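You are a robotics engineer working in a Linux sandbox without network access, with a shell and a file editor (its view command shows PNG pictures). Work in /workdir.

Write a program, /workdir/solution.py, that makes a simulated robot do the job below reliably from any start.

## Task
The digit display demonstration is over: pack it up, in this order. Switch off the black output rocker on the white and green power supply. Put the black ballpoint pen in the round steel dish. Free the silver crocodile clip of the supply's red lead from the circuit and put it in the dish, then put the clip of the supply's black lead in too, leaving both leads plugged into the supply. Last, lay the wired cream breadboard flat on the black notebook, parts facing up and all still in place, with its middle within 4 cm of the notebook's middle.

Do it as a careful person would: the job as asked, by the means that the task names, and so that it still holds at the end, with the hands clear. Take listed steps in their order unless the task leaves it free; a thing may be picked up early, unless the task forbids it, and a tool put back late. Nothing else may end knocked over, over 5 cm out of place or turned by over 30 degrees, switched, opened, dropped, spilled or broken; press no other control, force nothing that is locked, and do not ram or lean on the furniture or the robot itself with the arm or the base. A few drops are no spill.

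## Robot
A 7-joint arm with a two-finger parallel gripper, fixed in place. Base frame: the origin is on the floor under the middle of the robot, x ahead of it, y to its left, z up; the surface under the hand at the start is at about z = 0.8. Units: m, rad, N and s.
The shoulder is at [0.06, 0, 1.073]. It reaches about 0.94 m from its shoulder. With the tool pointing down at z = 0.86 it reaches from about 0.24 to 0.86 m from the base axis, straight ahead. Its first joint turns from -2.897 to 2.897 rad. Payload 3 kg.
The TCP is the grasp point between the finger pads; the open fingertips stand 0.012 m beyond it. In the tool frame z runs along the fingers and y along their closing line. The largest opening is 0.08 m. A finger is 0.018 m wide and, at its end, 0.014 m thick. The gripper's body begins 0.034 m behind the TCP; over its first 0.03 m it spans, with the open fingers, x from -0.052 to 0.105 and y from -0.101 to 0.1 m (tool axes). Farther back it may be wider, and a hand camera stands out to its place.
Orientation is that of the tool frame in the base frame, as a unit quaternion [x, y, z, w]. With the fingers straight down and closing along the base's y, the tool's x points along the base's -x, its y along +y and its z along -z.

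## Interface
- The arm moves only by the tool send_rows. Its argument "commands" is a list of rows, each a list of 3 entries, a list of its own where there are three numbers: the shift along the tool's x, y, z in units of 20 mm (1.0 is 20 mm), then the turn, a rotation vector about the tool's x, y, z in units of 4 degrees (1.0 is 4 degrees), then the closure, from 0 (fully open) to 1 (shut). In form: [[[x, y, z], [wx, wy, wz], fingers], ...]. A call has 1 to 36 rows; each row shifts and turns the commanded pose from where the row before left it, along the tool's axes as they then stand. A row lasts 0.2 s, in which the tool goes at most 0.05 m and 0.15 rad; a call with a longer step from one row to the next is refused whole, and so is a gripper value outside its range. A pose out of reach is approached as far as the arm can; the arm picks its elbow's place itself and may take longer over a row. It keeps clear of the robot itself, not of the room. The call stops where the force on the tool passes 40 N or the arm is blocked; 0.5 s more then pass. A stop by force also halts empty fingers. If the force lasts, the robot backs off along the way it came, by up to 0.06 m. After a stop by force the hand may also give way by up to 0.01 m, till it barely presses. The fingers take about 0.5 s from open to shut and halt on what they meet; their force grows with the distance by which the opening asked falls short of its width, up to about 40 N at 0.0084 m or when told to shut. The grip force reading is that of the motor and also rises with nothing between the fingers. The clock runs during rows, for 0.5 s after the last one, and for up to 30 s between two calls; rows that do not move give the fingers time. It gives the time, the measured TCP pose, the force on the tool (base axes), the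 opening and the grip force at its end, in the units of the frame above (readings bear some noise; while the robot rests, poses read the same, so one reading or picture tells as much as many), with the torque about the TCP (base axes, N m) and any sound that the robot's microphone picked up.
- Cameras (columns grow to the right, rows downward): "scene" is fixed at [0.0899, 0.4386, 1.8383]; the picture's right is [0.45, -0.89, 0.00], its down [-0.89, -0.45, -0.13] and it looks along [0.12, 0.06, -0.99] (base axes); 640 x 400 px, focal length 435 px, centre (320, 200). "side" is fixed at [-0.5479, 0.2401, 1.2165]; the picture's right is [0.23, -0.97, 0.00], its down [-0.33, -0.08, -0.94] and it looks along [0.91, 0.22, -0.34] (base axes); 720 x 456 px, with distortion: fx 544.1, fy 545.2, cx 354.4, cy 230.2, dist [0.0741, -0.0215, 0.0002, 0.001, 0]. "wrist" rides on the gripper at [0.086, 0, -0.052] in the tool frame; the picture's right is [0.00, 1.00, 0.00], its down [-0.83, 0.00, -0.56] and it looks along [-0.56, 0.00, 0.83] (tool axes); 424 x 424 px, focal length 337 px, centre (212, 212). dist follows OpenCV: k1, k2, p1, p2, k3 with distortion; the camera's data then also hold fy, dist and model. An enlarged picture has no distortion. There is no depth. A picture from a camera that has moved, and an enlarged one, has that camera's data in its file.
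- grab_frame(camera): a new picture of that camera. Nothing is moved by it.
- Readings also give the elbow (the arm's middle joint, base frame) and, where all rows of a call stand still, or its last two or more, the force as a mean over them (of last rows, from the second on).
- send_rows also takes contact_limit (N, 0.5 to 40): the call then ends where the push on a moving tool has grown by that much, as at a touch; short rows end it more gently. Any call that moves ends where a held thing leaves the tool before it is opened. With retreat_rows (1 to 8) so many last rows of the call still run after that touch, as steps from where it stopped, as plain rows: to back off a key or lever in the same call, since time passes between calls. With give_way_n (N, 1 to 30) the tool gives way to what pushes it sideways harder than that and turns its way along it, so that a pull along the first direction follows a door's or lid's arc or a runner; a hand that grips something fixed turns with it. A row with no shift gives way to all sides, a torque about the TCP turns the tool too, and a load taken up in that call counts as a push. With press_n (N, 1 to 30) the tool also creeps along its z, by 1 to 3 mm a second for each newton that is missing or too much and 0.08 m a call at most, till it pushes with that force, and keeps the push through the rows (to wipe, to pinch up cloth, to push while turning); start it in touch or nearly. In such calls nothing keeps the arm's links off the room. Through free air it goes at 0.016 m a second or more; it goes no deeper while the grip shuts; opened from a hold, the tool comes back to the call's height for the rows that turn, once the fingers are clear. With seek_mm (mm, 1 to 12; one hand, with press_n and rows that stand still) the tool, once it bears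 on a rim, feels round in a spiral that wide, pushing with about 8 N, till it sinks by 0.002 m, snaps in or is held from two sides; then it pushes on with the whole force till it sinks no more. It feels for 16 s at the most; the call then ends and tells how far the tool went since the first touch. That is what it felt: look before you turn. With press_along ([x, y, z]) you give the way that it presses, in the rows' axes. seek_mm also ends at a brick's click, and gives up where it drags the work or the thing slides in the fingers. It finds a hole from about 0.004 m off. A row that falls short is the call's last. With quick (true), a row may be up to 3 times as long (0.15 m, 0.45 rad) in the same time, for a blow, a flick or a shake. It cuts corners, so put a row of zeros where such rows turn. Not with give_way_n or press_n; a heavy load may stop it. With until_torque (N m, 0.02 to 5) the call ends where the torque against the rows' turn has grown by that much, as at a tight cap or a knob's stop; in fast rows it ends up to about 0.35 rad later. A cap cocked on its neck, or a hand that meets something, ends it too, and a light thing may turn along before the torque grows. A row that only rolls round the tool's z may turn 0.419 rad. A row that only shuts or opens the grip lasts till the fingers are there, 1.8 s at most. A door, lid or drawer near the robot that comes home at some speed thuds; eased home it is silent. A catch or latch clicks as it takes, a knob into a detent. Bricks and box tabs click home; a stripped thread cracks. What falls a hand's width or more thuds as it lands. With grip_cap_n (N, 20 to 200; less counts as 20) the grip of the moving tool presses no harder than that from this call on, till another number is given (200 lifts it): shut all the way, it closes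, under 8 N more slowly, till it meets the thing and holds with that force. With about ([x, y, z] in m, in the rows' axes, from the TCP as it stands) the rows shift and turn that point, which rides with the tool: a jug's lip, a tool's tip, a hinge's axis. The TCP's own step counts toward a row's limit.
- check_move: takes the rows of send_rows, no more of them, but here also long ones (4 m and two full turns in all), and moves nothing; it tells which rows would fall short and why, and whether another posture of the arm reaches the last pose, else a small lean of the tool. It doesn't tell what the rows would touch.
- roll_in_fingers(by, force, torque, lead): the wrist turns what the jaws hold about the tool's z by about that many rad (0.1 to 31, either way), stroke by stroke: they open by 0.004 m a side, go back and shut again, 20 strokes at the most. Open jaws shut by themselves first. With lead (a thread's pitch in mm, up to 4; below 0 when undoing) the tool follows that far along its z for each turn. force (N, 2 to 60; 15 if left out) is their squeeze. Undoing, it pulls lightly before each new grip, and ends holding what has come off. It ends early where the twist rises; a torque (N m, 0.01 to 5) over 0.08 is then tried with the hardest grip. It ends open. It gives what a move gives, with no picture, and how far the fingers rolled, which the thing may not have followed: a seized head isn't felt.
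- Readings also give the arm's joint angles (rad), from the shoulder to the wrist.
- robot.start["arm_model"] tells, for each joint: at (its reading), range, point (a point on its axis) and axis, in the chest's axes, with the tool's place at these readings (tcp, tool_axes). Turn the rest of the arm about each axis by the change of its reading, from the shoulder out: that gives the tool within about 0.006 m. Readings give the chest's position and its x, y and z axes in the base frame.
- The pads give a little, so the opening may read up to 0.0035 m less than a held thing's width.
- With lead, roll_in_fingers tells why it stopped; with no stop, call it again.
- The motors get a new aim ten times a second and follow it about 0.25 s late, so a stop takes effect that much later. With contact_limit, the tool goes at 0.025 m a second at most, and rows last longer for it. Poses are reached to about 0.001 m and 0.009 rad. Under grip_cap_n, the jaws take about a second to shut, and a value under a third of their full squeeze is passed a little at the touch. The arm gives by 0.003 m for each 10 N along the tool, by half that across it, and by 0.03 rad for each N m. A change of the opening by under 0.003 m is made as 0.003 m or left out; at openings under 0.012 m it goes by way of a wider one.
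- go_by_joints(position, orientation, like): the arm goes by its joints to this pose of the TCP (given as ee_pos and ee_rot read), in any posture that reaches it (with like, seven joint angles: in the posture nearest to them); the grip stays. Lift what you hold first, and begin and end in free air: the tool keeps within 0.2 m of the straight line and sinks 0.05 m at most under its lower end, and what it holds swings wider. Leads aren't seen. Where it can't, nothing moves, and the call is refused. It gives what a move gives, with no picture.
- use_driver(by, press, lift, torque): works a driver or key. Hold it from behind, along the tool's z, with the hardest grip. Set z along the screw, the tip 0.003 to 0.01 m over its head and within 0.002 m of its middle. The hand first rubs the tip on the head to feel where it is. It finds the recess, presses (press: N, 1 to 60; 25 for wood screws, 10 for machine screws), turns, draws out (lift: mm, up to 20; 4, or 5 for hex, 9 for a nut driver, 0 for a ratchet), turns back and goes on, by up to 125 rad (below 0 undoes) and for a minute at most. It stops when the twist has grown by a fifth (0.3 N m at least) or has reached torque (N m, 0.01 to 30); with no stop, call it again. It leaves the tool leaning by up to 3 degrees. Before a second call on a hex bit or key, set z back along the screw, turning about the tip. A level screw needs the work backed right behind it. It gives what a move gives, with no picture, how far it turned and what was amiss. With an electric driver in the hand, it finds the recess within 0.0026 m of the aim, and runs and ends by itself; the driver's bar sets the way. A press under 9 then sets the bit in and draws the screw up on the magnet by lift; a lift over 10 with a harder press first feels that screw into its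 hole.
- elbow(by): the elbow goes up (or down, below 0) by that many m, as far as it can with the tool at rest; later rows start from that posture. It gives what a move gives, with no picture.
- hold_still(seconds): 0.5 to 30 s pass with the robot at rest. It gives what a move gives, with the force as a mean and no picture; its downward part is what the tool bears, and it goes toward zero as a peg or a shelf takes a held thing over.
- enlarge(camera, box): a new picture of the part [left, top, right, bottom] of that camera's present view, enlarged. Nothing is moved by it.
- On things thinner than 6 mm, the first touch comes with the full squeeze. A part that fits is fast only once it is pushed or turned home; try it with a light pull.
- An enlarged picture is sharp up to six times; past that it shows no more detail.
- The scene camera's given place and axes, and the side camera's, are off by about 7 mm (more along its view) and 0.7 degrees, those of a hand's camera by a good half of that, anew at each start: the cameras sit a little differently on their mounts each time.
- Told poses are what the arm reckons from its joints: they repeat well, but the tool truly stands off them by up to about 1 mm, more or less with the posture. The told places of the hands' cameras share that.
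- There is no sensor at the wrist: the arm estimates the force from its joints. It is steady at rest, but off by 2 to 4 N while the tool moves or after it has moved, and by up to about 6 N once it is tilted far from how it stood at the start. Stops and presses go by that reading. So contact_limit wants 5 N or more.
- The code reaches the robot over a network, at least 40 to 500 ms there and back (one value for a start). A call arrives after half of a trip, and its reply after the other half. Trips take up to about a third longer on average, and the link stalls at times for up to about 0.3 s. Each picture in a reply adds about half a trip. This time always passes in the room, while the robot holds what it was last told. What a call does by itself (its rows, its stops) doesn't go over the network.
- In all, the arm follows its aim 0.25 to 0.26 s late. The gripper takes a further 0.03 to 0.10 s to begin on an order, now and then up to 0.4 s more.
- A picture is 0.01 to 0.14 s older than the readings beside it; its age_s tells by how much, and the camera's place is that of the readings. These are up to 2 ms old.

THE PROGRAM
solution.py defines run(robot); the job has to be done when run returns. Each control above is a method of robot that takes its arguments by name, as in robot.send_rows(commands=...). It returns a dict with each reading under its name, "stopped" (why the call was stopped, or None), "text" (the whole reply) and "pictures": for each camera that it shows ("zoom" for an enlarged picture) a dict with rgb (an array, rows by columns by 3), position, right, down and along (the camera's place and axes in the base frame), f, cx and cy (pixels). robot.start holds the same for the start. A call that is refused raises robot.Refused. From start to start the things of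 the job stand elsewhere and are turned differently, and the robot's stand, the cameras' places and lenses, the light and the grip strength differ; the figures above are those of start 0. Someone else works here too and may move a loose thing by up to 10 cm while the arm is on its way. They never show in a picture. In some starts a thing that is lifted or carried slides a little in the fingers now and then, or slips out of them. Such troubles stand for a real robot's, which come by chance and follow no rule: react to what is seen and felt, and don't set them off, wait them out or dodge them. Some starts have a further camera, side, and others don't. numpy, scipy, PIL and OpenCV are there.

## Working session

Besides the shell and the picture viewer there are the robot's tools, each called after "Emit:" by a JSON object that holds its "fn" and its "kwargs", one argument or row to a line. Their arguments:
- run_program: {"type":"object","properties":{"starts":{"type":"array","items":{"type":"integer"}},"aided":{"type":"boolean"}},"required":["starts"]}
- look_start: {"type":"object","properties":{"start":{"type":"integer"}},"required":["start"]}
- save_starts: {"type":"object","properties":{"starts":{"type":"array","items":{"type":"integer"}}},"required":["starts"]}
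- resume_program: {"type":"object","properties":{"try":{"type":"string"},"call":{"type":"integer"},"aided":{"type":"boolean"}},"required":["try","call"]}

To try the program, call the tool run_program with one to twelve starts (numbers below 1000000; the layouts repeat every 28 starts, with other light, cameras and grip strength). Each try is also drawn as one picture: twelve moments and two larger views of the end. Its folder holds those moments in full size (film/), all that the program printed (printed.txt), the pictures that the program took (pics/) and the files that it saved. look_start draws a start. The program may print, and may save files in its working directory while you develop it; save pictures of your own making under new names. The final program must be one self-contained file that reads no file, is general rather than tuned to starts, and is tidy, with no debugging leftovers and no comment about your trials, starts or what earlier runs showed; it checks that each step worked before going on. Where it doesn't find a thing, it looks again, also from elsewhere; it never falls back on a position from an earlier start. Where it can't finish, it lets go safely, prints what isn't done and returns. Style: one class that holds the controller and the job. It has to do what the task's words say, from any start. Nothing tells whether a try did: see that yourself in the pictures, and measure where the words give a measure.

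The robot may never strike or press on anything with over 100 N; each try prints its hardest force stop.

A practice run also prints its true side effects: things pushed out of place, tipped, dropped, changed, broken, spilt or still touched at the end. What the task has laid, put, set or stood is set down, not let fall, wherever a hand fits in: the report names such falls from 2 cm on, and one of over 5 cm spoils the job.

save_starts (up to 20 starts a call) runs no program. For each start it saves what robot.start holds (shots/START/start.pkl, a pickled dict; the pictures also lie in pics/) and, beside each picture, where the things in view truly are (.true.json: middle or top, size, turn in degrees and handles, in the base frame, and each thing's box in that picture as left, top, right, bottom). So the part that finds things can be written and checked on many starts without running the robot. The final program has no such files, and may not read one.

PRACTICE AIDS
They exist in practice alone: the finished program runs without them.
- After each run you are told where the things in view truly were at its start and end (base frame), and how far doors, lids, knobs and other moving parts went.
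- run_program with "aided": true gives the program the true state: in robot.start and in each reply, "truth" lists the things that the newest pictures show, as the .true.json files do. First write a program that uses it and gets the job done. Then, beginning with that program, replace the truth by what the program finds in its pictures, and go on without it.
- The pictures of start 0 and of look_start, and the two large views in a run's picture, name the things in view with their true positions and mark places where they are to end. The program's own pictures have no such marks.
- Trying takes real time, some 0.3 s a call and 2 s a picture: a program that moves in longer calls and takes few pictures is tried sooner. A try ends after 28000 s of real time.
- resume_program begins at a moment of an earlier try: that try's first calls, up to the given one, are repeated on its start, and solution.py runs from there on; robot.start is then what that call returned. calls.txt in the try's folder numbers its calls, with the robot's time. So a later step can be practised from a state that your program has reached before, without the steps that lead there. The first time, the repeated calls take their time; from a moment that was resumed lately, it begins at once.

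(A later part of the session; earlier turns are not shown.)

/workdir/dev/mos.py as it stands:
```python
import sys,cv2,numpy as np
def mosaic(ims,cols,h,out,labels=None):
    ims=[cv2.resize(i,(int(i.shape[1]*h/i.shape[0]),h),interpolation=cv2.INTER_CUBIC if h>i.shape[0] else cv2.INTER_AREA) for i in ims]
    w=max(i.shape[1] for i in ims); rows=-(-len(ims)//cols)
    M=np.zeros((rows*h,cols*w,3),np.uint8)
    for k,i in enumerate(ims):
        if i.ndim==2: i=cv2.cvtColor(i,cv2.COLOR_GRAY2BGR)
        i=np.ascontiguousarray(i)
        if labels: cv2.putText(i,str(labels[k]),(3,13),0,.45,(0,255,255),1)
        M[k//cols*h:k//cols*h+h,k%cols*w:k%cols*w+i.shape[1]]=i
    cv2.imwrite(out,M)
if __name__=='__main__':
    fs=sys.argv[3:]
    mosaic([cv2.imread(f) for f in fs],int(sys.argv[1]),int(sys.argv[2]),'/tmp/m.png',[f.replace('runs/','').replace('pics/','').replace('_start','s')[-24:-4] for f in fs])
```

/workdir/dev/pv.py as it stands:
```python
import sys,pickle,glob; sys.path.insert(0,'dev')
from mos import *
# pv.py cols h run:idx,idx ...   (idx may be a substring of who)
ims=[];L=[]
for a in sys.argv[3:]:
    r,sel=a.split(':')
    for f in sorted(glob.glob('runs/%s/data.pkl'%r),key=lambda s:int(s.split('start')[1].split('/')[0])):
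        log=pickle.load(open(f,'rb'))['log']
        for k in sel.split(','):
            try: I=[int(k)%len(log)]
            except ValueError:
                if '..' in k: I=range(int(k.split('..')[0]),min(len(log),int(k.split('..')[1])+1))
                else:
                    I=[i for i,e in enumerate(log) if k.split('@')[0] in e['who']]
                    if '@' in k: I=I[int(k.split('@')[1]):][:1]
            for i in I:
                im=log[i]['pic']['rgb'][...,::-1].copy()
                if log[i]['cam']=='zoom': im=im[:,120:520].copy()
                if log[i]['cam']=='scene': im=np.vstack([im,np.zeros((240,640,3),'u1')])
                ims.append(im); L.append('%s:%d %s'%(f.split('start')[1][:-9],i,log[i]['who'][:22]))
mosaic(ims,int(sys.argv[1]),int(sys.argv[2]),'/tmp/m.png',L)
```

Emit:
{"fn": "run_program", "kwargs": {
  "starts": [86,93,97,103,104,110,88,106],
  "aided": true
}}

```text
start 86: the program ran to its end; ended at 198 s after 142 calls; force stops 0; side effects: none; picture: runs/010_start86/film.png
truly, at the start (base frame, m): supply output switch middle [0.625, 0.569, 0.87], turned to 10.0 degrees (shut -10.0, open 10.0); ballpoint pen middle [0.701, 0.229, 0.811], turned -122.0 degrees; steel parts dish middle [0.37, 0.207, 0.821], turned -20.0 degrees; red lead alligator clip middle [0.647, 0.255, 0.803], turned -59.0 degrees; black lead alligator clip middle [0.447, 0.534, 0.806], turned -86.0 degrees; wired breadboard middle [0.765, 0.292, 0.804], turned -45.0 degrees; notebook middle [0.682, -0.085, 0.806], turned 130.0 degrees
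truly, at the end (base frame, m): supply output switch middle [0.522, 0.458, 0.87], turned to -10.0 degrees (shut -10.0, open 10.0); ballpoint pen middle [0.368, 0.2, 0.829], turned -116.0 degrees; steel parts dish middle [0.371, 0.206, 0.821], turned -21.0 degrees; red lead alligator clip middle [0.343, 0.209, 0.821], turned 163.0 degrees; black lead alligator clip middle [0.39, 0.177, 0.818], turned 155.0 degrees; wired breadboard middle [0.681, -0.084, 0.817], turned 34.0 degrees; notebook middle [0.682, -0.085, 0.806], turned 130.0 degrees; bit eight jumper middle [0.68, -0.086, 0.83], turned 34.0 degrees; bit four jumper middle [0.676, -0.087, 0.829], turned 34.0 degrees; segment e resistor middle [0.647, -0.083, 0.828], turned 34.0 degrees; segment d resistor middle [0.652, -0.086, 0.827], turned 34.0 degrees; bit two jumper middle [0.676, -0.087, 0.826], turned 34.0 degrees; segment c resistor middle [0.652, -0.081, 0.826], turned 34.0 degrees; tall unused rail jumper middle [0.704, -0.076, 0.826], turned 34.0 degrees; segment e jumper middle [0.661, -0.049, 0.828], turned 34.0 degrees; bit one jumper middle [0.684, -0.083, 0.823], turned 34.0 degrees
truly, parts that move: supply output switch turns from -10 (shut) to 10 (open) degrees: 10 at the start, -10 to 10 on the way, -10 at the end; red lead clip jaw turns from 0 (shut) to 21 (open) degrees: -0 at the start, -2.2 to 12.7 on the way, -2.2 at the end; pen click button slides from 0 (shut) to 6 (open) mm: -0 at the start, -0 to -0 on the way, -0 at the end; black lead clip jaw turns from 0 (shut) to 21 (open) degrees: -2.2 at the start, -2.2 to -2.2 on the way, -2.2 at the end; supply mains switch turns from -10 (shut) to 10 (open) degrees: 10 at the start, 10 to 10 on the way, 10 at the end; voltage selector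 turns from 0 (shut) to 160 (open) degrees: 80 at the start, 80 to 80 on the way, 80 at the end; current limit selector turns from 0 (shut) to 120 (open) degrees: 80 at the start, 80 to 80 on the way, 80 at the end; bench lamp head turns from 0 (shut) to 45 (open) degrees: -0 at the start, -0 to -0 on the way, -0 at the end
All packed up.

start 93: the program ran to its end; ended at 248 s after 149 calls; force stops 0; side effects: none; picture: runs/010_start93/film.png
truly, at the start (base frame, m): supply output switch middle [0.04, 0.794, 0.87], turned to 10.0 degrees (shut -10.0, open 10.0); ballpoint pen middle [0.334, 0.608, 0.811], turned -77.0 degrees; steel parts dish middle [0.082, 0.349, 0.821], turned -7.0 degrees; red lead alligator clip middle [0.277, 0.588, 0.803], turned -14.0 degrees; black lead alligator clip middle [0.077, 0.724, 0.804], turned -118.0 degrees; wired breadboard middle [0.335, 0.698, 0.804], turned 0.0 degrees; notebook middle [0.601, 0.372, 0.806], turned -136.0 degrees; red supply lead middle [0.062, 0.611, 0.814]; bench lamp head middle [0.15, 0.814, 1.201], turned to -0.0 degrees (shut 0.0, open 45.0); black supply lead middle [0.038, 0.709, 0.815]; red supply lead plug middle [-0.047, 0.784, 0.874], turned 0.0 degrees; black supply lead plug middle [-0.013, 0.784, 0.874], turned 0.0 degrees; supply mains switch middle [-0.098, 0.794, 0.87], turned to 10.0 degrees (shut -10.0, open 10.0); black lead clip jaw middle [0.093, 0.709, 0.804], turned to -2.2 degrees (shut 0.0, open 21.0)
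truly, at the end (base frame, m): supply output switch middle [0.04, 0.794, 0.87], turned to -10.0 degrees (shut -10.0, open 10.0); ballpoint pen middle [0.082, 0.346, 0.829], turned -76.0 degrees; steel parts dish middle [0.082, 0.349, 0.821], turned -7.0 degrees; red lead alligator clip middle [0.054, 0.336, 0.82], turned -167.0 degrees; black lead alligator clip middle [0.115, 0.363, 0.821], turned -149.0 degrees; wired breadboard middle [0.599, 0.369, 0.817], turned -42.0 degrees; notebook middle [0.602, 0.373, 0.806], turned -135.0 degrees; bit eight jumper middle [0.597, 0.369, 0.83], turned -42.0 degrees; bit four jumper middle [0.595, 0.373, 0.829], turned -42.0 degrees; segment e resistor middle [0.592, 0.402, 0.828], turned -42.0 degrees; segment d resistor middle [0.591, 0.396, 0.827], turned -42.0 degrees; bit two jumper middle [0.595, 0.373, 0.826], turned -42.0 degrees; segment c resistor middle [0.595, 0.397, 0.826], turned -42.0 degrees; tall unused rail jumper middle [0.612, 0.348, 0.826], turned -42.0 degrees; segment e jumper middle [0.628, 0.396, 0.828], turned -42.0 degrees; bit one jumper middle [0.601, 0.366, 0.823], turned -42.0 degrees
truly, parts that move: supply output switch turns from -10 (shut) to 10 (open) degrees: 10 at the start, -10 to 10 on the way, -10 at the end; bench lamp head turns from 0 (shut) to 45 (open) degrees: -0 at the start, -0 to -0 on the way, -0 at the end; supply mains switch turns from -10 (shut) to 10 (open) degrees: 10 at the start, 10 to 10 on the way, 10 at the end; black lead clip jaw turns from 0 (shut) to 21 (open) degrees: -2.2 at the start, -2.2 to 12.8 on the way, -2.2 at the end; red lead clip jaw turns from 0 (shut) to 21 (open) degrees: 0.1 at the start, -2.2 to 16 on the way, -2.2 at the end; pen click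 button slides from 0 (shut) to 6 (open) mm: -0 at the start, -0 to -0 on the way, -0 at the end; current limit selector turns from 0 (shut) to 120 (open) degrees: 80 at the start, 80 to 80 on the way, 80 at the end; voltage selector turns from 0 (shut) to 160 (open) degrees: 80 at the start, 80 to 80 on the way, 80 at the end
All packed up.

start 97: the program ran to its end; ended at 234 s after 161 calls; force stops 1, the hardest at 40 N; side effects: none; picture: runs/010_start97/film.png
truly, at the start (base frame, m): supply output switch middle [0.14, 0.794, 0.87], turned to 10.0 degrees (shut -10.0, open 10.0); ballpoint pen middle [0.434, 0.608, 0.811], turned -77.0 degrees; steel parts dish middle [0.205, 0.34, 0.821], turned -2.0 degrees; red lead alligator clip middle [0.377, 0.588, 0.803], turned -14.0 degrees; black lead alligator clip middle [0.288, 0.585, 0.804], turned -80.0 degrees; wired breadboard middle [0.435, 0.698, 0.804], turned 0.0 degrees; notebook middle [0.378, 0.365, 0.806], turned -3.0 degrees
truly, at the end (base frame, m): supply output switch middle [0.14, 0.794, 0.87], turned to -10.0 degrees (shut -10.0, open 10.0); ballpoint pen middle [0.208, 0.336, 0.829], turned -74.0 degrees; steel parts dish middle [0.205, 0.34, 0.821], turned -2.0 degrees; red lead alligator clip middle [0.182, 0.323, 0.82], turned -156.0 degrees; black lead alligator clip middle [0.239, 0.342, 0.818], turned -139.0 degrees; wired breadboard middle [0.379, 0.363, 0.817], turned -88.0 degrees; notebook middle [0.378, 0.365, 0.806], turned -3.0 degrees; bit eight jumper middle [0.378, 0.366, 0.83], turned -88.0 degrees; bit four jumper middle [0.379, 0.369, 0.829], turned -88.0 degrees; segment e resistor middle [0.397, 0.392, 0.828], turned -88.0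 degrees; segment d resistor middle [0.393, 0.389, 0.827], turned -88.0 degrees; bit two jumper middle [0.379, 0.369, 0.826], turned -88.0 degrees; segment c resistor middle [0.397, 0.386, 0.826], turned -88.0 degrees; tall unused rail jumper middle [0.373, 0.34, 0.826], turned -88.0 degrees; segment e jumper middle [0.419, 0.362, 0.828], turned -88.0 degrees; bit one jumper middle [0.378, 0.36, 0.823], turned -88.0 degrees
truly, parts that move: supply output switch turns from -10 (shut) to 10 (open) degrees: 10 at the start, -10 to 10 on the way, -10 at the end; red lead clip jaw turns from 0 (shut) to 21 (open) degrees: 0 at the start, -2.2 to 15.8 on the way, -2.2 at the end; pen click button slides from 0 (shut) to 6 (open) mm: -0 at the start, -0 to -0 on the way, -0 at the end; black lead clip jaw turns from 0 (shut) to 21 (open) degrees: -2.2 at the start, -2.2 to 14.6 on the way, -2.2 at the end; bench lamp head turns from 0 (shut) to 45 (open) degrees: -0 at the start, -0 to -0 on the way, -0 at the end; current limit selector turns from 0 (shut) to 120 (open) degrees: 80 at the start, 80 to 80 on the way, 80 at the end; supply mains switch turns from -10 (shut) to 10 (open) degrees: 10 at the start, 10 to 10 on the way, 10 at the end; voltage selector turns from 0 (shut) to 160 (open) degrees: 80 at the start, 80 to 80 on the way, 80 at the end
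All packed up.

start 103: the program ran to its end; ended at 367 s after 361 calls; force stops 0; side effects: none; picture: runs/010_start103/film.png
truly, at the start (base frame, m): supply output switch middle [0.09, 0.794, 0.87], turned to 10.0 degrees (shut -10.0, open 10.0); ballpoint pen middle [0.384, 0.608, 0.811], turned -77.0 degrees; steel parts dish middle [0.236, 0.395, 0.821], turned -92.0 degrees; red lead alligator clip middle [0.327, 0.588, 0.803], turned -14.0 degrees; black lead alligator clip middle [0.342, 0.511, 0.804], turned 104.0 degrees; wired breadboard middle [0.385, 0.698, 0.804], turned 0.0 degrees; notebook middle [0.634, 0.366, 0.806], turned 8.0 degrees
truly, at the end (base frame, m): supply output switch middle [0.09, 0.794, 0.87], turned to -10.0 degrees (shut -10.0, open 10.0); ballpoint pen middle [0.238, 0.391, 0.83], turned -61.0 degrees; steel parts dish middle [0.236, 0.395, 0.821], turned -92.0 degrees; red lead alligator clip middle [0.219, 0.37, 0.821], turned -143.0 degrees; black lead alligator clip middle [0.203, 0.466, 0.804], turned -131.0 degrees; wired breadboard middle [0.385, 0.698, 0.804], turned 0.0 degrees; notebook middle [0.634, 0.366, 0.806], turned 8.0 degrees; calculator clear key middle [0.591, 0.541, 0.816], slid to -0.0 (shut 0.0, open 0.002); calculator zero key middle [0.614, 0.541, 0.816], slid to -0.0 (shut 0.0, open 0.002); calculator equals key middle [0.637, 0.541, 0.816], slid to -0.0 (shut 0.0, open 0.002); calculator one key middle [0.591, 0.564, 0.816], slid to -0.0 (shut 0.0, open 0.002); calculator plus key middle [0.66, 0.541, 0.816], slid to -0.0 (shut 0.0, open 0.002); calculator two key middle [0.614, 0.564, 0.816], slid to -0.0 (shut 0.0, open 0.002); calculator three key middle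 [0.637, 0.564, 0.816], slid to -0.0 (shut 0.0, open 0.002); calculator minus key middle [0.66, 0.564, 0.816], slid to -0.0 (shut 0.0, open 0.002); calculator four key middle [0.591, 0.586, 0.816], slid to -0.0 (shut 0.0, open 0.002)
truly, parts that move: supply output switch turns from -10 (shut) to 10 (open) degrees: 10 at the start, -10 to 10 on the way, -10 at the end; red lead clip jaw turns from 0 (shut) to 21 (open) degrees: -0 at the start, -2.2 to 15.3 on the way, -2.2 at the end; pen click button slides from 0 (shut) to 6 (open) mm: -0 at the start, -0 to -0 on the way, -0 at the end; supply mains switch turns from -10 (shut) to 10 (open) degrees: 10 at the start, 10 to 10 on the way, 10 at the end; voltage selector turns from 0 (shut) to 160 (open) degrees: 80 at the start, 80 to 80 on the way, 80 at the end; current limit selector turns from 0 (shut) to 120 (open) degrees: 80 at the start, 80 to 80 on the way, 80 at the end; bench lamp head turns from 0 (shut) to 45 (open) degrees: -0 at the start, -0 to -0 on the way, -0 at the end; bench lamp switch turns from -10 (shut) to 10 (open) degrees: 10 at the start, 10 to 10 on the way, 10 at the end
Trying again: the black clip is not to be seen
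Trying again: the black clip is not to be seen
Trying again: the black clip is not to be seen
Trying again: the black clip is not to be seen
Trying again: the black clip is not to be seen
Trying again: the black clip is not to be seen
Not done: put the black lead's clip in the dish; lay the breadboard on the notebook

start 104: the program ran to its end; ended at 475 s after 350 calls; force stops 1, the hardest at 40 N; side effects: none; picture: runs/010_start104/film.png
truly, at the start (base frame, m): supply output switch middle [0.09, 0.894, 0.87], turned to 10.0 degrees (shut -10.0, open 10.0); ballpoint pen middle [0.384, 0.708, 0.811], turned -77.0 degrees; steel parts dish middle [0.314, 0.475, 0.821], turned -11.0 degrees; red lead alligator clip middle [0.327, 0.688, 0.803], turned -14.0 degrees; black lead alligator clip middle [0.071, 0.763, 0.804], turned -6.0 degrees; wired breadboard middle [0.385, 0.798, 0.804], turned 0.0 degrees; notebook middle [0.559, 0.486, 0.806], turned -111.0 degrees; pen click button middle [0.399, 0.641, 0.804], slid to -0.0 (shut 0.0, open 0.006); supply wire middle [0.342, 0.732, 0.807], turned 0.0 degrees; red supply lead middle [0.112, 0.711, 0.814]; large unused loop jumper middle [0.413, 0.751, 0.813], turned 0.0 degrees; ten-way switch block middle [0.357, 0.77, 0.81], turned 0.0 degrees
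truly, at the end (base frame, m): supply output switch middle [0.09, 0.894, 0.87], turned to -10.0 degrees (shut -10.0, open 10.0); ballpoint pen middle [0.321, 0.47, 0.831], turned -55.0 degrees; steel parts dish middle [0.314, 0.475, 0.821], turned -11.0 degrees; red lead alligator clip middle [0.293, 0.457, 0.821], turned -144.0 degrees; black lead alligator clip middle [0.314, 0.512, 0.83], turned -163.0 degrees; wired breadboard middle [0.385, 0.798, 0.804], turned 0.0 degrees; notebook middle [0.559, 0.486, 0.806], turned -111.0 degrees; calculator clear key middle [0.59, 0.641, 0.816], slid to -0.0 (shut 0.0, open 0.002); calculator zero key middle [0.613, 0.641, 0.816], slid to -0.0 (shut 0.0, open 0.002); calculator equals key middle [0.636, 0.641, 0.816], slid to -0.0 (shut 0.0, open 0.002); calculator one key middle [0.59, 0.664, 0.816], slid to -0.0 (shut 0.0, open 0.002); calculator plus key middle [0.659, 0.641, 0.816], slid to -0.0 (shut 0.0, open 0.002); calculator two key middle [0.613, 0.664, 0.816], slid to -0.0 (shut 0.0, open 0.002); calculator three key middle [0.636, 0.664, 0.816], slid to -0.0 (shut 0.0, open 0.002); calculator minus key middle [0.659, 0.664, 0.816], slid to -0.0 (shut 0.0, open 0.002); calculator four key middle [0.59, 0.686, 0.816], slid to -0.0 (shut 0.0, open 0.002)
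truly, parts that move: supply output switch turns from -10 (shut) to 10 (open) degrees: 10 at the start, -10 to 10 on the way, -10 at the end; pen click button slides from 0 (shut) to 6 (open) mm: -0 at the start, -0 to -0 on the way, -0 at the end; red lead clip jaw turns from 0 (shut) to 21 (open) degrees: 0 at the start, -2.2 to 14 on the way, -2.2 at the end; black lead clip jaw turns from 0 (shut) to 21 (open) degrees: -2.2 at the start, -2.2 to -2.2 on the way, -2.2 at the end; supply mains switch turns from -10 (shut) to 10 (open) degrees: 10 at the start, 10 to 10 on the way, 10 at the end; current limit selector turns from 0 (shut) to 120 (open) degrees: 80 at the start, 80 to 80 on the way, 80 at the end; voltage selector turns from 0 (shut) to 160 (open) degrees: 80 at the start, 80 to 80 on the way, 80 at the end; bench lamp head turns from 0 (shut) to 45 (open) degrees: -0 at the start, -0 to -0 on the way, -0 at the end
Trying again: the move was stopped: stopped in row 8: the held thing left the tool; the commanded pose is now the measured one
Trying again: the black clip is not to be seen
Trying again: the black clip is not to be seen
Trying again: the black clip is not to be seen
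Trying again: the black clip is not to be seen
Trying again: the black clip is not to be seen
Not done: put the black lead's clip in the dish; lay the breadboard on the notebook

start 110: the program ran to its end; ended at 435 s after 340 calls; force stops 0; side effects: none; picture: runs/010_start110/film.png
truly, at the start (base frame, m): supply output switch middle [0.66, 0.604, 0.87], turned to 10.0 degrees (shut -10.0, open 10.0); ballpoint pen middle [0.736, 0.265, 0.811], turned -122.0 degrees; steel parts dish middle [0.374, 0.332, 0.821], turned -174.0 degrees; red lead alligator clip middle [0.682, 0.29, 0.803], turned -59.0 degrees; black lead alligator clip middle [0.56, 0.593, 0.804], turned -177.0 degrees; wired breadboard middle [0.801, 0.328, 0.804], turned -45.0 degrees; notebook middle [0.525, 0.056, 0.806], turned 49.0 degrees
truly, at the end (base frame, m): supply output switch middle [0.66, 0.604, 0.87], turned to -10.0 degrees (shut -10.0, open 10.0); ballpoint pen middle [0.371, 0.328, 0.829], turned -126.0 degrees; steel parts dish middle [0.374, 0.332, 0.821], turned -174.0 degrees; red lead alligator clip middle [0.343, 0.337, 0.818], turned 150.0 degrees; black lead alligator clip middle [0.395, 0.307, 0.821], turned 158.0 degrees; wired breadboard middle [0.526, 0.056, 0.817], turned -45.0 degrees; notebook middle [0.525, 0.056, 0.806], turned 49.0 degrees; bit eight jumper middle [0.524, 0.056, 0.83], turned -45.0 degrees; bit four jumper middle [0.523, 0.06, 0.829], turned -45.0 degrees; segment e resistor middle [0.521, 0.089, 0.828], turned -45.0 degrees; segment d resistor middle [0.519, 0.084, 0.827], turned -45.0 degrees; segment c resistor middle [0.524, 0.085, 0.826], turned -45.0 degrees; bit two jumper middle [0.522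, 0.06, 0.826], turned -45.0 degrees; segment e jumper middle [0.557, 0.081, 0.828], turned -45.0 degrees; tall unused rail jumper middle [0.538, 0.035, 0.826], turned -45.0 degrees; segment d jumper middle [0.552, 0.079, 0.825], turned -45.0 degrees
truly, parts that move: supply output switch turns from -10 (shut) to 10 (open) degrees: 10 at the start, -10 to 10 on the way, -10 at the end; red lead clip jaw turns from 0 (shut) to 21 (open) degrees: 0.1 at the start, -2.2 to 16.2 on the way, -2.2 at the end; pen click button slides from 0 (shut) to 6 (open) mm: -0 at the start, -0 to -0 on the way, -0 at the end; black lead clip jaw turns from 0 (shut) to 21 (open) degrees: -2.2 at the start, -2.2 to 16.9 on the way, -2.2 at the end; supply mains switch turns from -10 (shut) to 10 (open) degrees: 10 at the start, 10 to 10 on the way, 10 at the end; current limit selector turns from 0 (shut) to 120 (open) degrees: 80 at the start, 80 to 80 on the way, 80 at the end; voltage selector turns from 0 (shut) to 160 (open) degrees: 80 at the start, 80 to 80 on the way, 80 at the end; bench lamp head turns from 0 (shut) to 45 (open) degrees: -0 at the start, -0 to -0 on the way, -0 at the end
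Trying again: the move was stopped: stopped in row 4: the held thing left the tool; the commanded pose is now the measured one
Trying again: the notebook is not to be seen
Trying again: the notebook is not to be seen
Trying again: the notebook is not to be seen
Trying again: the notebook is not to be seen
Not done: lay the breadboard on the notebook

start 88: the program ran to its end; ended at 221 s after 142 calls; force stops 1, the hardest at 40 N; side effects: none; picture: runs/010_start88/film.png
truly, at the start (base frame, m): supply output switch middle [0.555, 0.569, 0.87], turned to 10.0 degrees (shut -10.0, open 10.0); ballpoint pen middle [0.63, 0.229, 0.811], turned -122.0 degrees; steel parts dish middle [0.293, 0.267, 0.821], turned 18.0 degrees; red lead alligator clip middle [0.576, 0.255, 0.803], turned -59.0 degrees; black lead alligator clip middle [0.427, 0.513, 0.806], turned -145.0 degrees; wired breadboard middle [0.695, 0.292, 0.804], turned -45.0 degrees; notebook middle [0.67, -0.112, 0.806], turned -135.0 degrees; black supply lead middle [0.448, 0.535, 0.819]; black lead clip jaw middle [0.435, 0.492, 0.805], turned to -2.2 degrees (shut 0.0, open 21.0); red supply lead middle [0.441, 0.425, 0.813]; red supply lead plug middle [0.486, 0.623, 0.874], turned -45.0 degrees; supply mains switch middle [0.457, 0.666, 0.87], turned to 10.0 degrees (shut -10.0, open 10.0); black supply lead plug middle [0.51, 0.599, 0.874], turned -45.0 degrees; pliers middle [0.189, 0.701, 0.808], turned 35.0 degrees; voltage selector middle [0.507, 0.668, 0.873], turned to 80.0 degrees (shut 0.0, open 160.0); current limit selector middle [0.555, 0.62, 0.873], turned to 80.0 degrees (shut 0.0, open 120.0)
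truly, at the end (base frame, m): supply output switch middle [0.554, 0.568, 0.87], turned to -10.0 degrees (shut -10.0, open 10.0); ballpoint pen middle [0.293, 0.262, 0.829], turned -121.0 degrees; steel parts dish middle [0.293, 0.267, 0.821], turned 18.0 degrees; red lead alligator clip middle [0.266, 0.274, 0.821], turned 156.0 degrees; black lead alligator clip middle [0.318, 0.244, 0.82], turned 173.0 degrees; wired breadboard middle [0.67, -0.114, 0.817], turned -45.0 degrees; notebook middle [0.67, -0.112, 0.806], turned -135.0 degrees; bit eight jumper middle [0.667, -0.113, 0.83], turned -45.0 degrees; bit four jumper middle [0.666, -0.109, 0.829], turned -45.0 degrees; segment e resistor middle [0.664, -0.08, 0.828], turned -45.0 degrees; segment d resistor middle [0.663, -0.086, 0.827], turned -45.0 degrees; bit two jumper middle [0.666, -0.109, 0.826], turned -45.0 degrees; segment c resistor middle [0.667, -0.085, 0.826], turned -45.0 degrees; segment e jumper middle [0.7, -0.088, 0.828], turned -45.0 degrees; tall unused rail jumper middle [0.681, -0.135, 0.826], turned -45.0 degrees; bit one jumper middle [0.671, -0.117, 0.823], turned -45.0 degrees
truly, parts that move: supply output switch turns from -10 (shut) to 10 (open) degrees: 10 at the start, -10 to 10 on the way, -10 at the end; black lead clip jaw turns from 0 (shut) to 21 (open) degrees: -2.2 at the start, -2.2 to 16.3 on the way, -2.2 at the end; supply mains switch turns from -10 (shut) to 10 (open) degrees: 10 at the start, 10 to 10 on the way, 10 at the end; voltage selector turns from 0 (shut) to 160 (open) degrees: 80 at the start, 80 to 80 on the way, 80 at the end; current limit selector turns from 0 (shut) to 120 (open) degrees: 80 at the start, 80 to 80 on the way, 80 at the end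; red lead clip jaw turns from 0 (shut) to 21 (open) degrees: 0.1 at the start, -2.2 to 16.5 on the way, -2.2 at the end; pen click button slides from 0 (shut) to 6 (open) mm: -0 at the start, -0 to -0 on the way, -0 at the end; bench lamp head turns from 0 (shut) to 45 (open) degrees: -0 at the start, -0 to -0 on the way, -0 at the end
All packed up.

start 106: the program ran to its end; ended at 300 s after 170 calls; force stops 1, the hardest at 40 N; side effects: none; picture: runs/010_start106/film.png
truly, at the start (base frame, m): supply output switch middle [0.09, 0.794, 0.87], turned to 10.0 degrees (shut -10.0, open 10.0); ballpoint pen middle [0.384, 0.608, 0.811], turned -77.0 degrees; steel parts dish middle [0.11, 0.366, 0.821], turned -82.0 degrees; red lead alligator clip middle [0.327, 0.588, 0.803], turned -14.0 degrees; black lead alligator clip middle [0.087, 0.556, 0.804], turned -6.0 degrees; wired breadboard middle [0.385, 0.698, 0.804], turned 0.0 degrees; notebook middle [0.389, 0.35, 0.806], turned -154.0 degrees; black lead clip jaw middle [0.095, 0.576, 0.804], turned to -2.2 degrees (shut 0.0, open 21.0); black supply lead middle [0.083, 0.61, 0.816]; pliers middle [-0.262, 0.63, 0.808], turned 80.0 degrees; red supply lead middle [0.112, 0.611, 0.814]; red supply lead plug middle [0.003, 0.784, 0.874], turned 0.0 degrees; supply mains switch middle [-0.048, 0.794, 0.87], turned to 10.0 degrees (shut -10.0, open 10.0)
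truly, at the end (base frame, m): supply output switch middle [0.108, 0.682, 0.87], turned to -10.0 degrees (shut -10.0, open 10.0); ballpoint pen middle [0.099, 0.359, 0.829], turned -67.0 degrees; steel parts dish middle [0.11, 0.366, 0.821], turned -82.0 degrees; red lead alligator clip middle [0.084, 0.35, 0.819], turned -158.0 degrees; black lead alligator clip middle [0.138, 0.361, 0.818], turned -145.0 degrees; wired breadboard middle [0.384, 0.346, 0.817], turned -59.0 degrees; notebook middle [0.389, 0.35, 0.806], turned -154.0 degrees; bit eight jumper middle [0.382, 0.347, 0.83], turned -59.0 degrees; bit four jumper middle [0.382, 0.352, 0.829], turned -59.0 degrees; segment e resistor middle [0.387, 0.38, 0.828], turned -59.0 degrees; segment d resistor middle [0.384, 0.375, 0.827], turned -59.0 degrees; bit two jumper middle [0.381, 0.352, 0.826], turned -59.0 degrees; segment c resistor middle [0.389, 0.375, 0.826], turned -59.0 degrees; tall unused rail jumper middle [0.39, 0.323, 0.826], turned -59.0 degrees; segment e jumper middle [0.42, 0.364, 0.828], turned -59.0 degrees; bit one jumper middle [0.385, 0.343, 0.823], turned -59.0 degrees
truly, parts that move: supply output switch turns from -10 (shut) to 10 (open) degrees: 10 at the start, -10 to 10 on the way, -10 at the end; black lead clip jaw turns from 0 (shut) to 21 (open) degrees: -2.2 at the start, -2.2 to -2.2 on the way, -2.2 at the end; supply mains switch turns from -10 (shut) to 10 (open) degrees: 10 at the start, 10 to 10 on the way, 10 at the end; red lead clip jaw turns from 0 (shut) to 21 (open) degrees: 0 at the start, -2.2 to 13.7 on the way, -2.2 at the end; pen click button slides from 0 (shut) to 6 (open) mm: -0 at the start, -0 to -0 on the way, -0 at the end; voltage selector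 turns from 0 (shut) to 160 (open) degrees: 80 at the start, 80 to 80 on the way, 80 at the end; current limit selector turns from 0 (shut) to 120 (open) degrees: 80 at the start, 80 to 80 on the way, 80 at the end; bench lamp head turns from 0 (shut) to 45 (open) degrees: -0 at the start, -0 to -0 on the way, -0 at the end
Trying again: the move was stopped: stopped in row 5: the held thing left the tool; the commanded pose is now the measured one
All packed up.
```

```bash
cd /workdir && cat > dev/lg.sh <<'E'
# lg.sh RUNGLOB PATTERN [grep opts]
g=$1; p=$2; shift; shift
for d in runs/$g; do echo "== $d"; grep -E "$@" "$p" $d/log.txt | sed -E 's/overlook\///; s/travel\///; s/\/hand_view//; s/likely_places\/scene_sightings\///; s/the force on the tool changed.*/touch/; s/; the commanded.*//; s/ +/ /g; s/ lead alligator//; s/ 0\. +\]/]/' | cut -c1-150; done
E
sh dev/lg.sh '010_*' 'TRUE bench|40 N|left the tool|passed|draw_near/shift' ; sh dev/lg.sh 010_start86 'switch_off|supply|digits|refine' -m 26; python3 dev/pv.py 6 280 010_start86:0,-1 010_start106:0,-1 010_start103:find_dish@-1,-2 010_start104:find_dish@-1,-2 010_start110:-1 010_start97:find_dish@-1 010_start88:find_dish@-1 010_start106:find_dish@-1
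```

```text
== runs/010_start103
== runs/010_start104
32 switch_off/move [0.0925 0.8839 0.8857] h-90 F [-1.6 3.2 1.6] w 0.0 stopped in row 10: the force on the tool passed its limit at 40 N (the readings 
114 stow_clip/move [0.3641 0.4593 0.8621] h125 F [-0.7 3. -0.3] w 0.0 stopped in row 8: the held thing left the tool
## Trying again: the move was stopped: stopped in row 8: the held thing left the tool
== runs/010_start106
142 shelve_board/move [0.4303 0.5759 0.8539] h-20 F [0. 0. 0.6] w 0.0 stopped in row 5: the held thing left the tool
## Trying again: the move was stopped: stopped in row 5: the held thing left the tool
161 shelve_board/move [0.3938 0.277 0.828 ] h-59 F [-0.6 0.5 -1.1] w 0.0546 stopped in row 7: the force on the tool passed its limit at 40 N (the read
== runs/010_start110
105 stow_clip/shift [0.4962 0.5193 0.8621] h59 F [1.3 0.1] w 0.0 stopped in row 4: the held thing left the tool
## Trying again: the move was stopped: stopped in row 4: the held thing left the tool
148 shelve_board/draw_near/shift [0.7784 0.2595 0.8232] h-160 F [2.1 1.4 9.1] w 0.0 
149 shelve_board/draw_near/shift [0.7777 0.2594 0.8756] h-160 F [ 1.3 0.2 -1.5] w 0.0 
== runs/010_start86
== runs/010_start88
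25 switch_off/move [0.5488 0.5634 0.8858] h-134 F [ 1. -0.5 1.7] w 0.0 stopped in row 9: the force on the tool passed its limit at 40 N (the readings 
== runs/010_start93
== runs/010_start97
33 switch_off/move [0.1414 0.7833 0.885 ] h-89 F [ 0.5 -0.6 -0.2] w 0.0 stopped in row 8: the force on the tool passed its limit at 40 N (the readings
133 shelve_board/draw_near/shift [0.4684 0.6448 0.8232] h-123 F [1.6 0.7 8.4] w 0.0 
134 shelve_board/draw_near/shift [0.468 0.6432 0.8761] h-122 F [-0.5 -3. -0.1] w 0.0 
== runs/010_start86
16 switch_off/find/scene_view PIC scene 6
 search supply [0.87, 0.59, 0.56, 0.56] [0.6041 0.6487 0.866 5.5056]
17 switch_off/find/move [0.4076 0.4529 1.0614] h45 F [ 0.3 -0.4 -0.6] w 0.0799 
18 switch_off/find PIC wrist 7
 search supply [0.88, 0.57, 0.56, 0.56] [0.6084 0.6526 0.866 5.4821]
19 switch_off/move [0.4173 0.443 0.9663] h-136 F [-1.9 -1. -0.9] w 0.0799 
20 switch_off/move [0.5758 0.6001 0.9641] h-136 F [-1.5 0.1 -1.1] w 0.0799 
21 switch_off PIC wrist 8
 refine [0.6072 0.6495 0.866 5.4939] 0.87
22 switch_off/fingers [0.5757 0.5998 0.9641] h-136 F [-1.4 0.1 -1.3] w 0.0 
## digits 0.56451905
23 switch_off/move [0.6186 0.5625 0.9191] h-136 F [-0.7 -0.6 -1.2] w 0.0 
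24 switch_off/move [0.6185 0.5623 0.8962] h-136 F [-0.4 0.3 -1. ] w 0.0 
25 switch_off/move [0.6193 0.5622 0.8882] h-136 F [-0.9 -0.5 -0.3] w 0.0 stopped in row 8: touch
26 switch_off/shift [0.6188 0.5621 0.9187] h-136 F [ 0.1 -0.5 -1.1] w 0.0 
27 switch_off/move [0.5754 0.5998 0.9665] h-136 F [-0.5 -0.6 -1.9] w 0.0 
28 switch_off PIC wrist 9
## digits 0.9883094
29 switch_off/shift [0.4187 0.442 0.9657] h-136 F [-0.8 -0.4 -0.3] w 0.0 
## digits 0.9883094
 refine [ 0.6947 0.2207 0.8083 4.1546 -0.0768] 0.77
 refine [0.7031 0.2336 0.8036 1.0011 0.1655] 0.81
 refine [0.7023 0.2321 0.8027 0.999 0.1641] 0.81
 refine [0.7031 0.2336 0.8035 1.0011 0.1676] 0.81
 refine [ 0.7043 0.2369 0.8082 4.1469 -0.1082] 0.74
 refine [0.6894 0.2095 0.8024 1.117 0.192 ] 0.71
```

View /tmp/m.png

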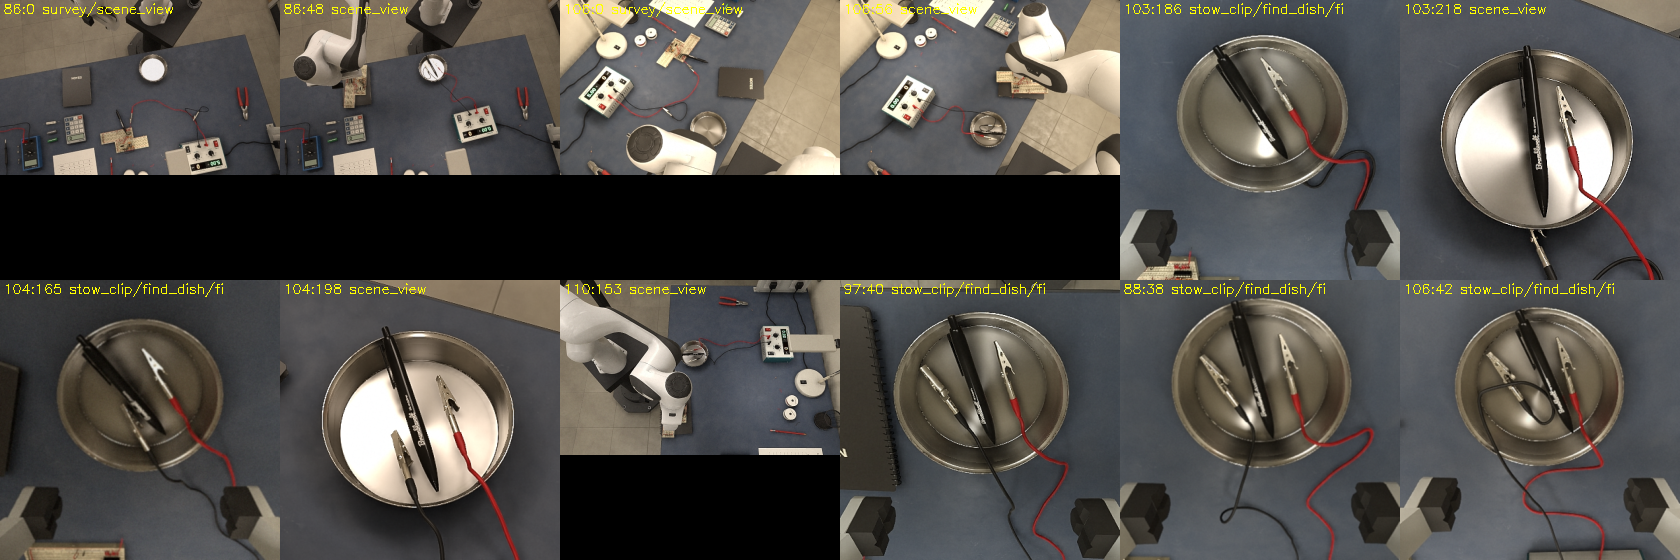

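```bash
cd /workdir && for s in 86 106 104 110; do sh dev/lg.sh 010_start$s 'stow_clip/(grasp/fingers|shift|move|hand_view)' | tail -n +11 | head -9; echo; done; sh dev/lg.sh 010_start106 'shelve_board/(grasp/f|shift|move)|TRUE wired'; sh dev/lg.sh 010_start110 'search notebook' -m 7;  python3 dev/pv.py 6 280 010_start86:stow_clip/examine@3,stow_clip/hand@2 010_start106:stow_clip/examine@3,stow_clip/hand@2 010_start104:stow_clip/examine@3,stow_clip/hand@2 010_start110:stow_clip/examine@3,stow_clip/hand@2 010_start103:stow_clip/examine@1,stow_clip/hand@0 010_start106:shelve_board/find/over@3 010_start110:shelve_board/find/over@4
```

```text
102 stow_clip/grasp/fingers [0.4334 0.4996 0.8145] h154 F [-0.9 -0.4 -0.3] w 0.0051 
103 stow_clip/shift [0.4334 0.4992 0.8629] h154 F [-0.5 0.2 -0.7] w 0.0051 
104 stow_clip PIC wrist 35
105 stow_clip/shift [0.3976 0.4631 0.8626] h154 F [ 0.4 0.9 -0.6] w 0.0051 
106 stow_clip/move [0.4499 0.2927 0.8625] h64 F [ 1.1 3.6 -0.6] w 0.0051 
107 stow_clip/move [0.3808 0.1536 0.8626] h64 F [ 1.8 8.8 -0.1] w 0.0051 
109 stow_clip/move [0.395 0.1824 0.8571] h64 F [-0.8 0.5 -0.3] w 0.0051 
110 stow_clip/move [0.3956 0.1831 0.8297] h64 F [0.3 0.1 1. ] w 0.0048 stopped in row 8: touch
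111 stow_clip PIC wrist 37

113 stow_clip/grasp/fingers [0.0583 0.5509 0.8147] h-127 F [1.4 2.4 0.2] w 0.0044 
114 stow_clip/shift [0.0586 0.5506 0.8613] h-127 F [-1.1 -0.6 -0.8] w 0.0044 
115 stow_clip PIC wrist 39
116 stow_clip/move [0.1174 0.4817 0.8613] h102 F [-1.9 0.4 0.6] w 0.0044 
117 stow_clip/move [0.1469 0.333 0.8642] h102 F [-3.5 11.4 0.2] w 0.0044 
119 stow_clip/move [0.143 0.3607 0.856 ] h102 F [0.2 1.6] w 0.0044 
120 stow_clip/move [0.1413 0.3626 0.8294] h102 F [-0.5 1. -0.4] w 0.0044 stopped in row 7: touch
121 stow_clip PIC wrist 41

109 stow_clip/grasp/fingers [0.0844 0.7513 0.8151] h-86 F [-1.1 1.6 1.7] w 0.0054 
110 stow_clip/shift [0.0842 0.7505 0.8609] h-86 F [ 2.4 1.1 -0.7] w 0.0054 
111 stow_clip PIC wrist 36
112 stow_clip/shift [0.0861 0.6521 0.8605] h-86 F [-1.3 2.6 -0.2] w 0.0054 
113 stow_clip/move [0.2739 0.5864 0.8627] h125 F [-0.2 1.5 -0.2] w 0.0054 
114 stow_clip/move [0.3641 0.4593 0.8621] h125 F [-0.7 3. -0.3] w 0.0 stopped in row 8: the held thing left the tool

102 stow_clip/grasp/fingers [0.5572 0.5792 0.8154] h59 F [-0.6 0.] w 0.006 
103 stow_clip/shift [0.5574 0.5785 0.8615] h59 F [ 0.9 0.5 -1.4] w 0.006 
104 stow_clip PIC wrist 35
105 stow_clip/shift [0.4962 0.5193 0.8621] h59 F [1.3 0.1] w 0.0 stopped in row 4: the held thing left the tool
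123 stow_clip/grasp/fingers [0.539 0.5577 0.8154] h64 F [-1.4 0.7 3.2] w 0.0051 
124 stow_clip/shift [0.5397 0.5569 0.8605] h63 F [-0.4 -1. -0.9] w 0.0051 
125 stow_clip PIC wrist 40
126 stow_clip/shift [0.458 0.4764 0.8594] h63 F [-0.4 0.5 -0.4] w 0.0051 
127 stow_clip/move [0.4647 0.4041 0.8629] h54 F [-0.1 0.8 -1.9] w 0.0051 

== runs/010_start106
140 shelve_board/grasp/fingers [0.4477 0.6689 0.8132] h-1 F [ 0.1 -1.4 1.5] w 0.0546 
 TRUE wired breadboard [0.385, 0.697, 0.804] -> [0.384, 0.697, 0.844] -1.0 0
141 shelve_board/shift [0.4474 0.669 0.8531] h-1 F [ 0.5 -0.5 -3.3] w 0.0546 
 TRUE wired breadboard [0.384, 0.697, 0.844] -> [0.384, 0.662, 0.804] -11.0 0
142 shelve_board/move [0.4303 0.5759 0.8539] h-20 F [0. 0. 0.6] w 0.0 stopped in row 5: the held thing left the tool
156 shelve_board/grasp/fingers [0.441 0.6216 0.8139] h-11 F [0.2 0.8 3. ] w 0.0546 
 TRUE wired breadboard [0.383, 0.661, 0.805] -> [0.383, 0.661, 0.843] -11.0 1
157 shelve_board/shift [0.4403 0.6218 0.8524] h-11 F [-1.4 0.3 -1.5] w 0.0546 
 TRUE wired breadboard [0.383, 0.661, 0.843] -> [0.383, 0.44, 0.845] -59.0 1
158 shelve_board/move [0.3925 0.3703 0.8544] h-59 F [ 0.4 3. -1.9] w 0.0546 
 TRUE wired breadboard [0.383, 0.44, 0.845] -> [0.384, 0.347, 0.844] -59.0 1
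159 shelve_board/move [0.3938 0.2774 0.8529] h-59 F [-0.4 1.2 -2.5] w 0.0546 
 TRUE wired breadboard [0.384, 0.347, 0.844] -> [0.384, 0.346, 0.818] -59.0 1
161 shelve_board/move [0.3938 0.277 0.828 ] h-59 F [-0.6 0.5 -1.1] w 0.0546 stopped in row 7: the force on the tool passed its limit at 40 N (the read
== runs/010_start110
 search notebook [0.89, 0.89, 0.89, 0.89] [0.5287 0.0589 0.813 2.4382]
 search notebook [0.91, 0.91, 0.91, 0.91] [ 0.5249 0.0568 0.813 -0.7138]
 search notebook [0.91, 0.91, 0.91, 0.82] [0.5251 0.0563 0.813 2.433]
 search notebook [0.83, 0.83, 0.78, 0.77] [0.5244 0.0575 0.813 2.433]
 search notebook [0.75, 0.75, 0.75, 0.74] [0.3561 0.3132 0.813 1.1868]
 search notebook [0.82, 0.82, 0.78, 0.77] [0.5242 0.0572 0.813 2.433]
 search notebook [0.75, 0.74, 0.74, 0.74] [0.349 0.3158 0.813 0.8674]
```

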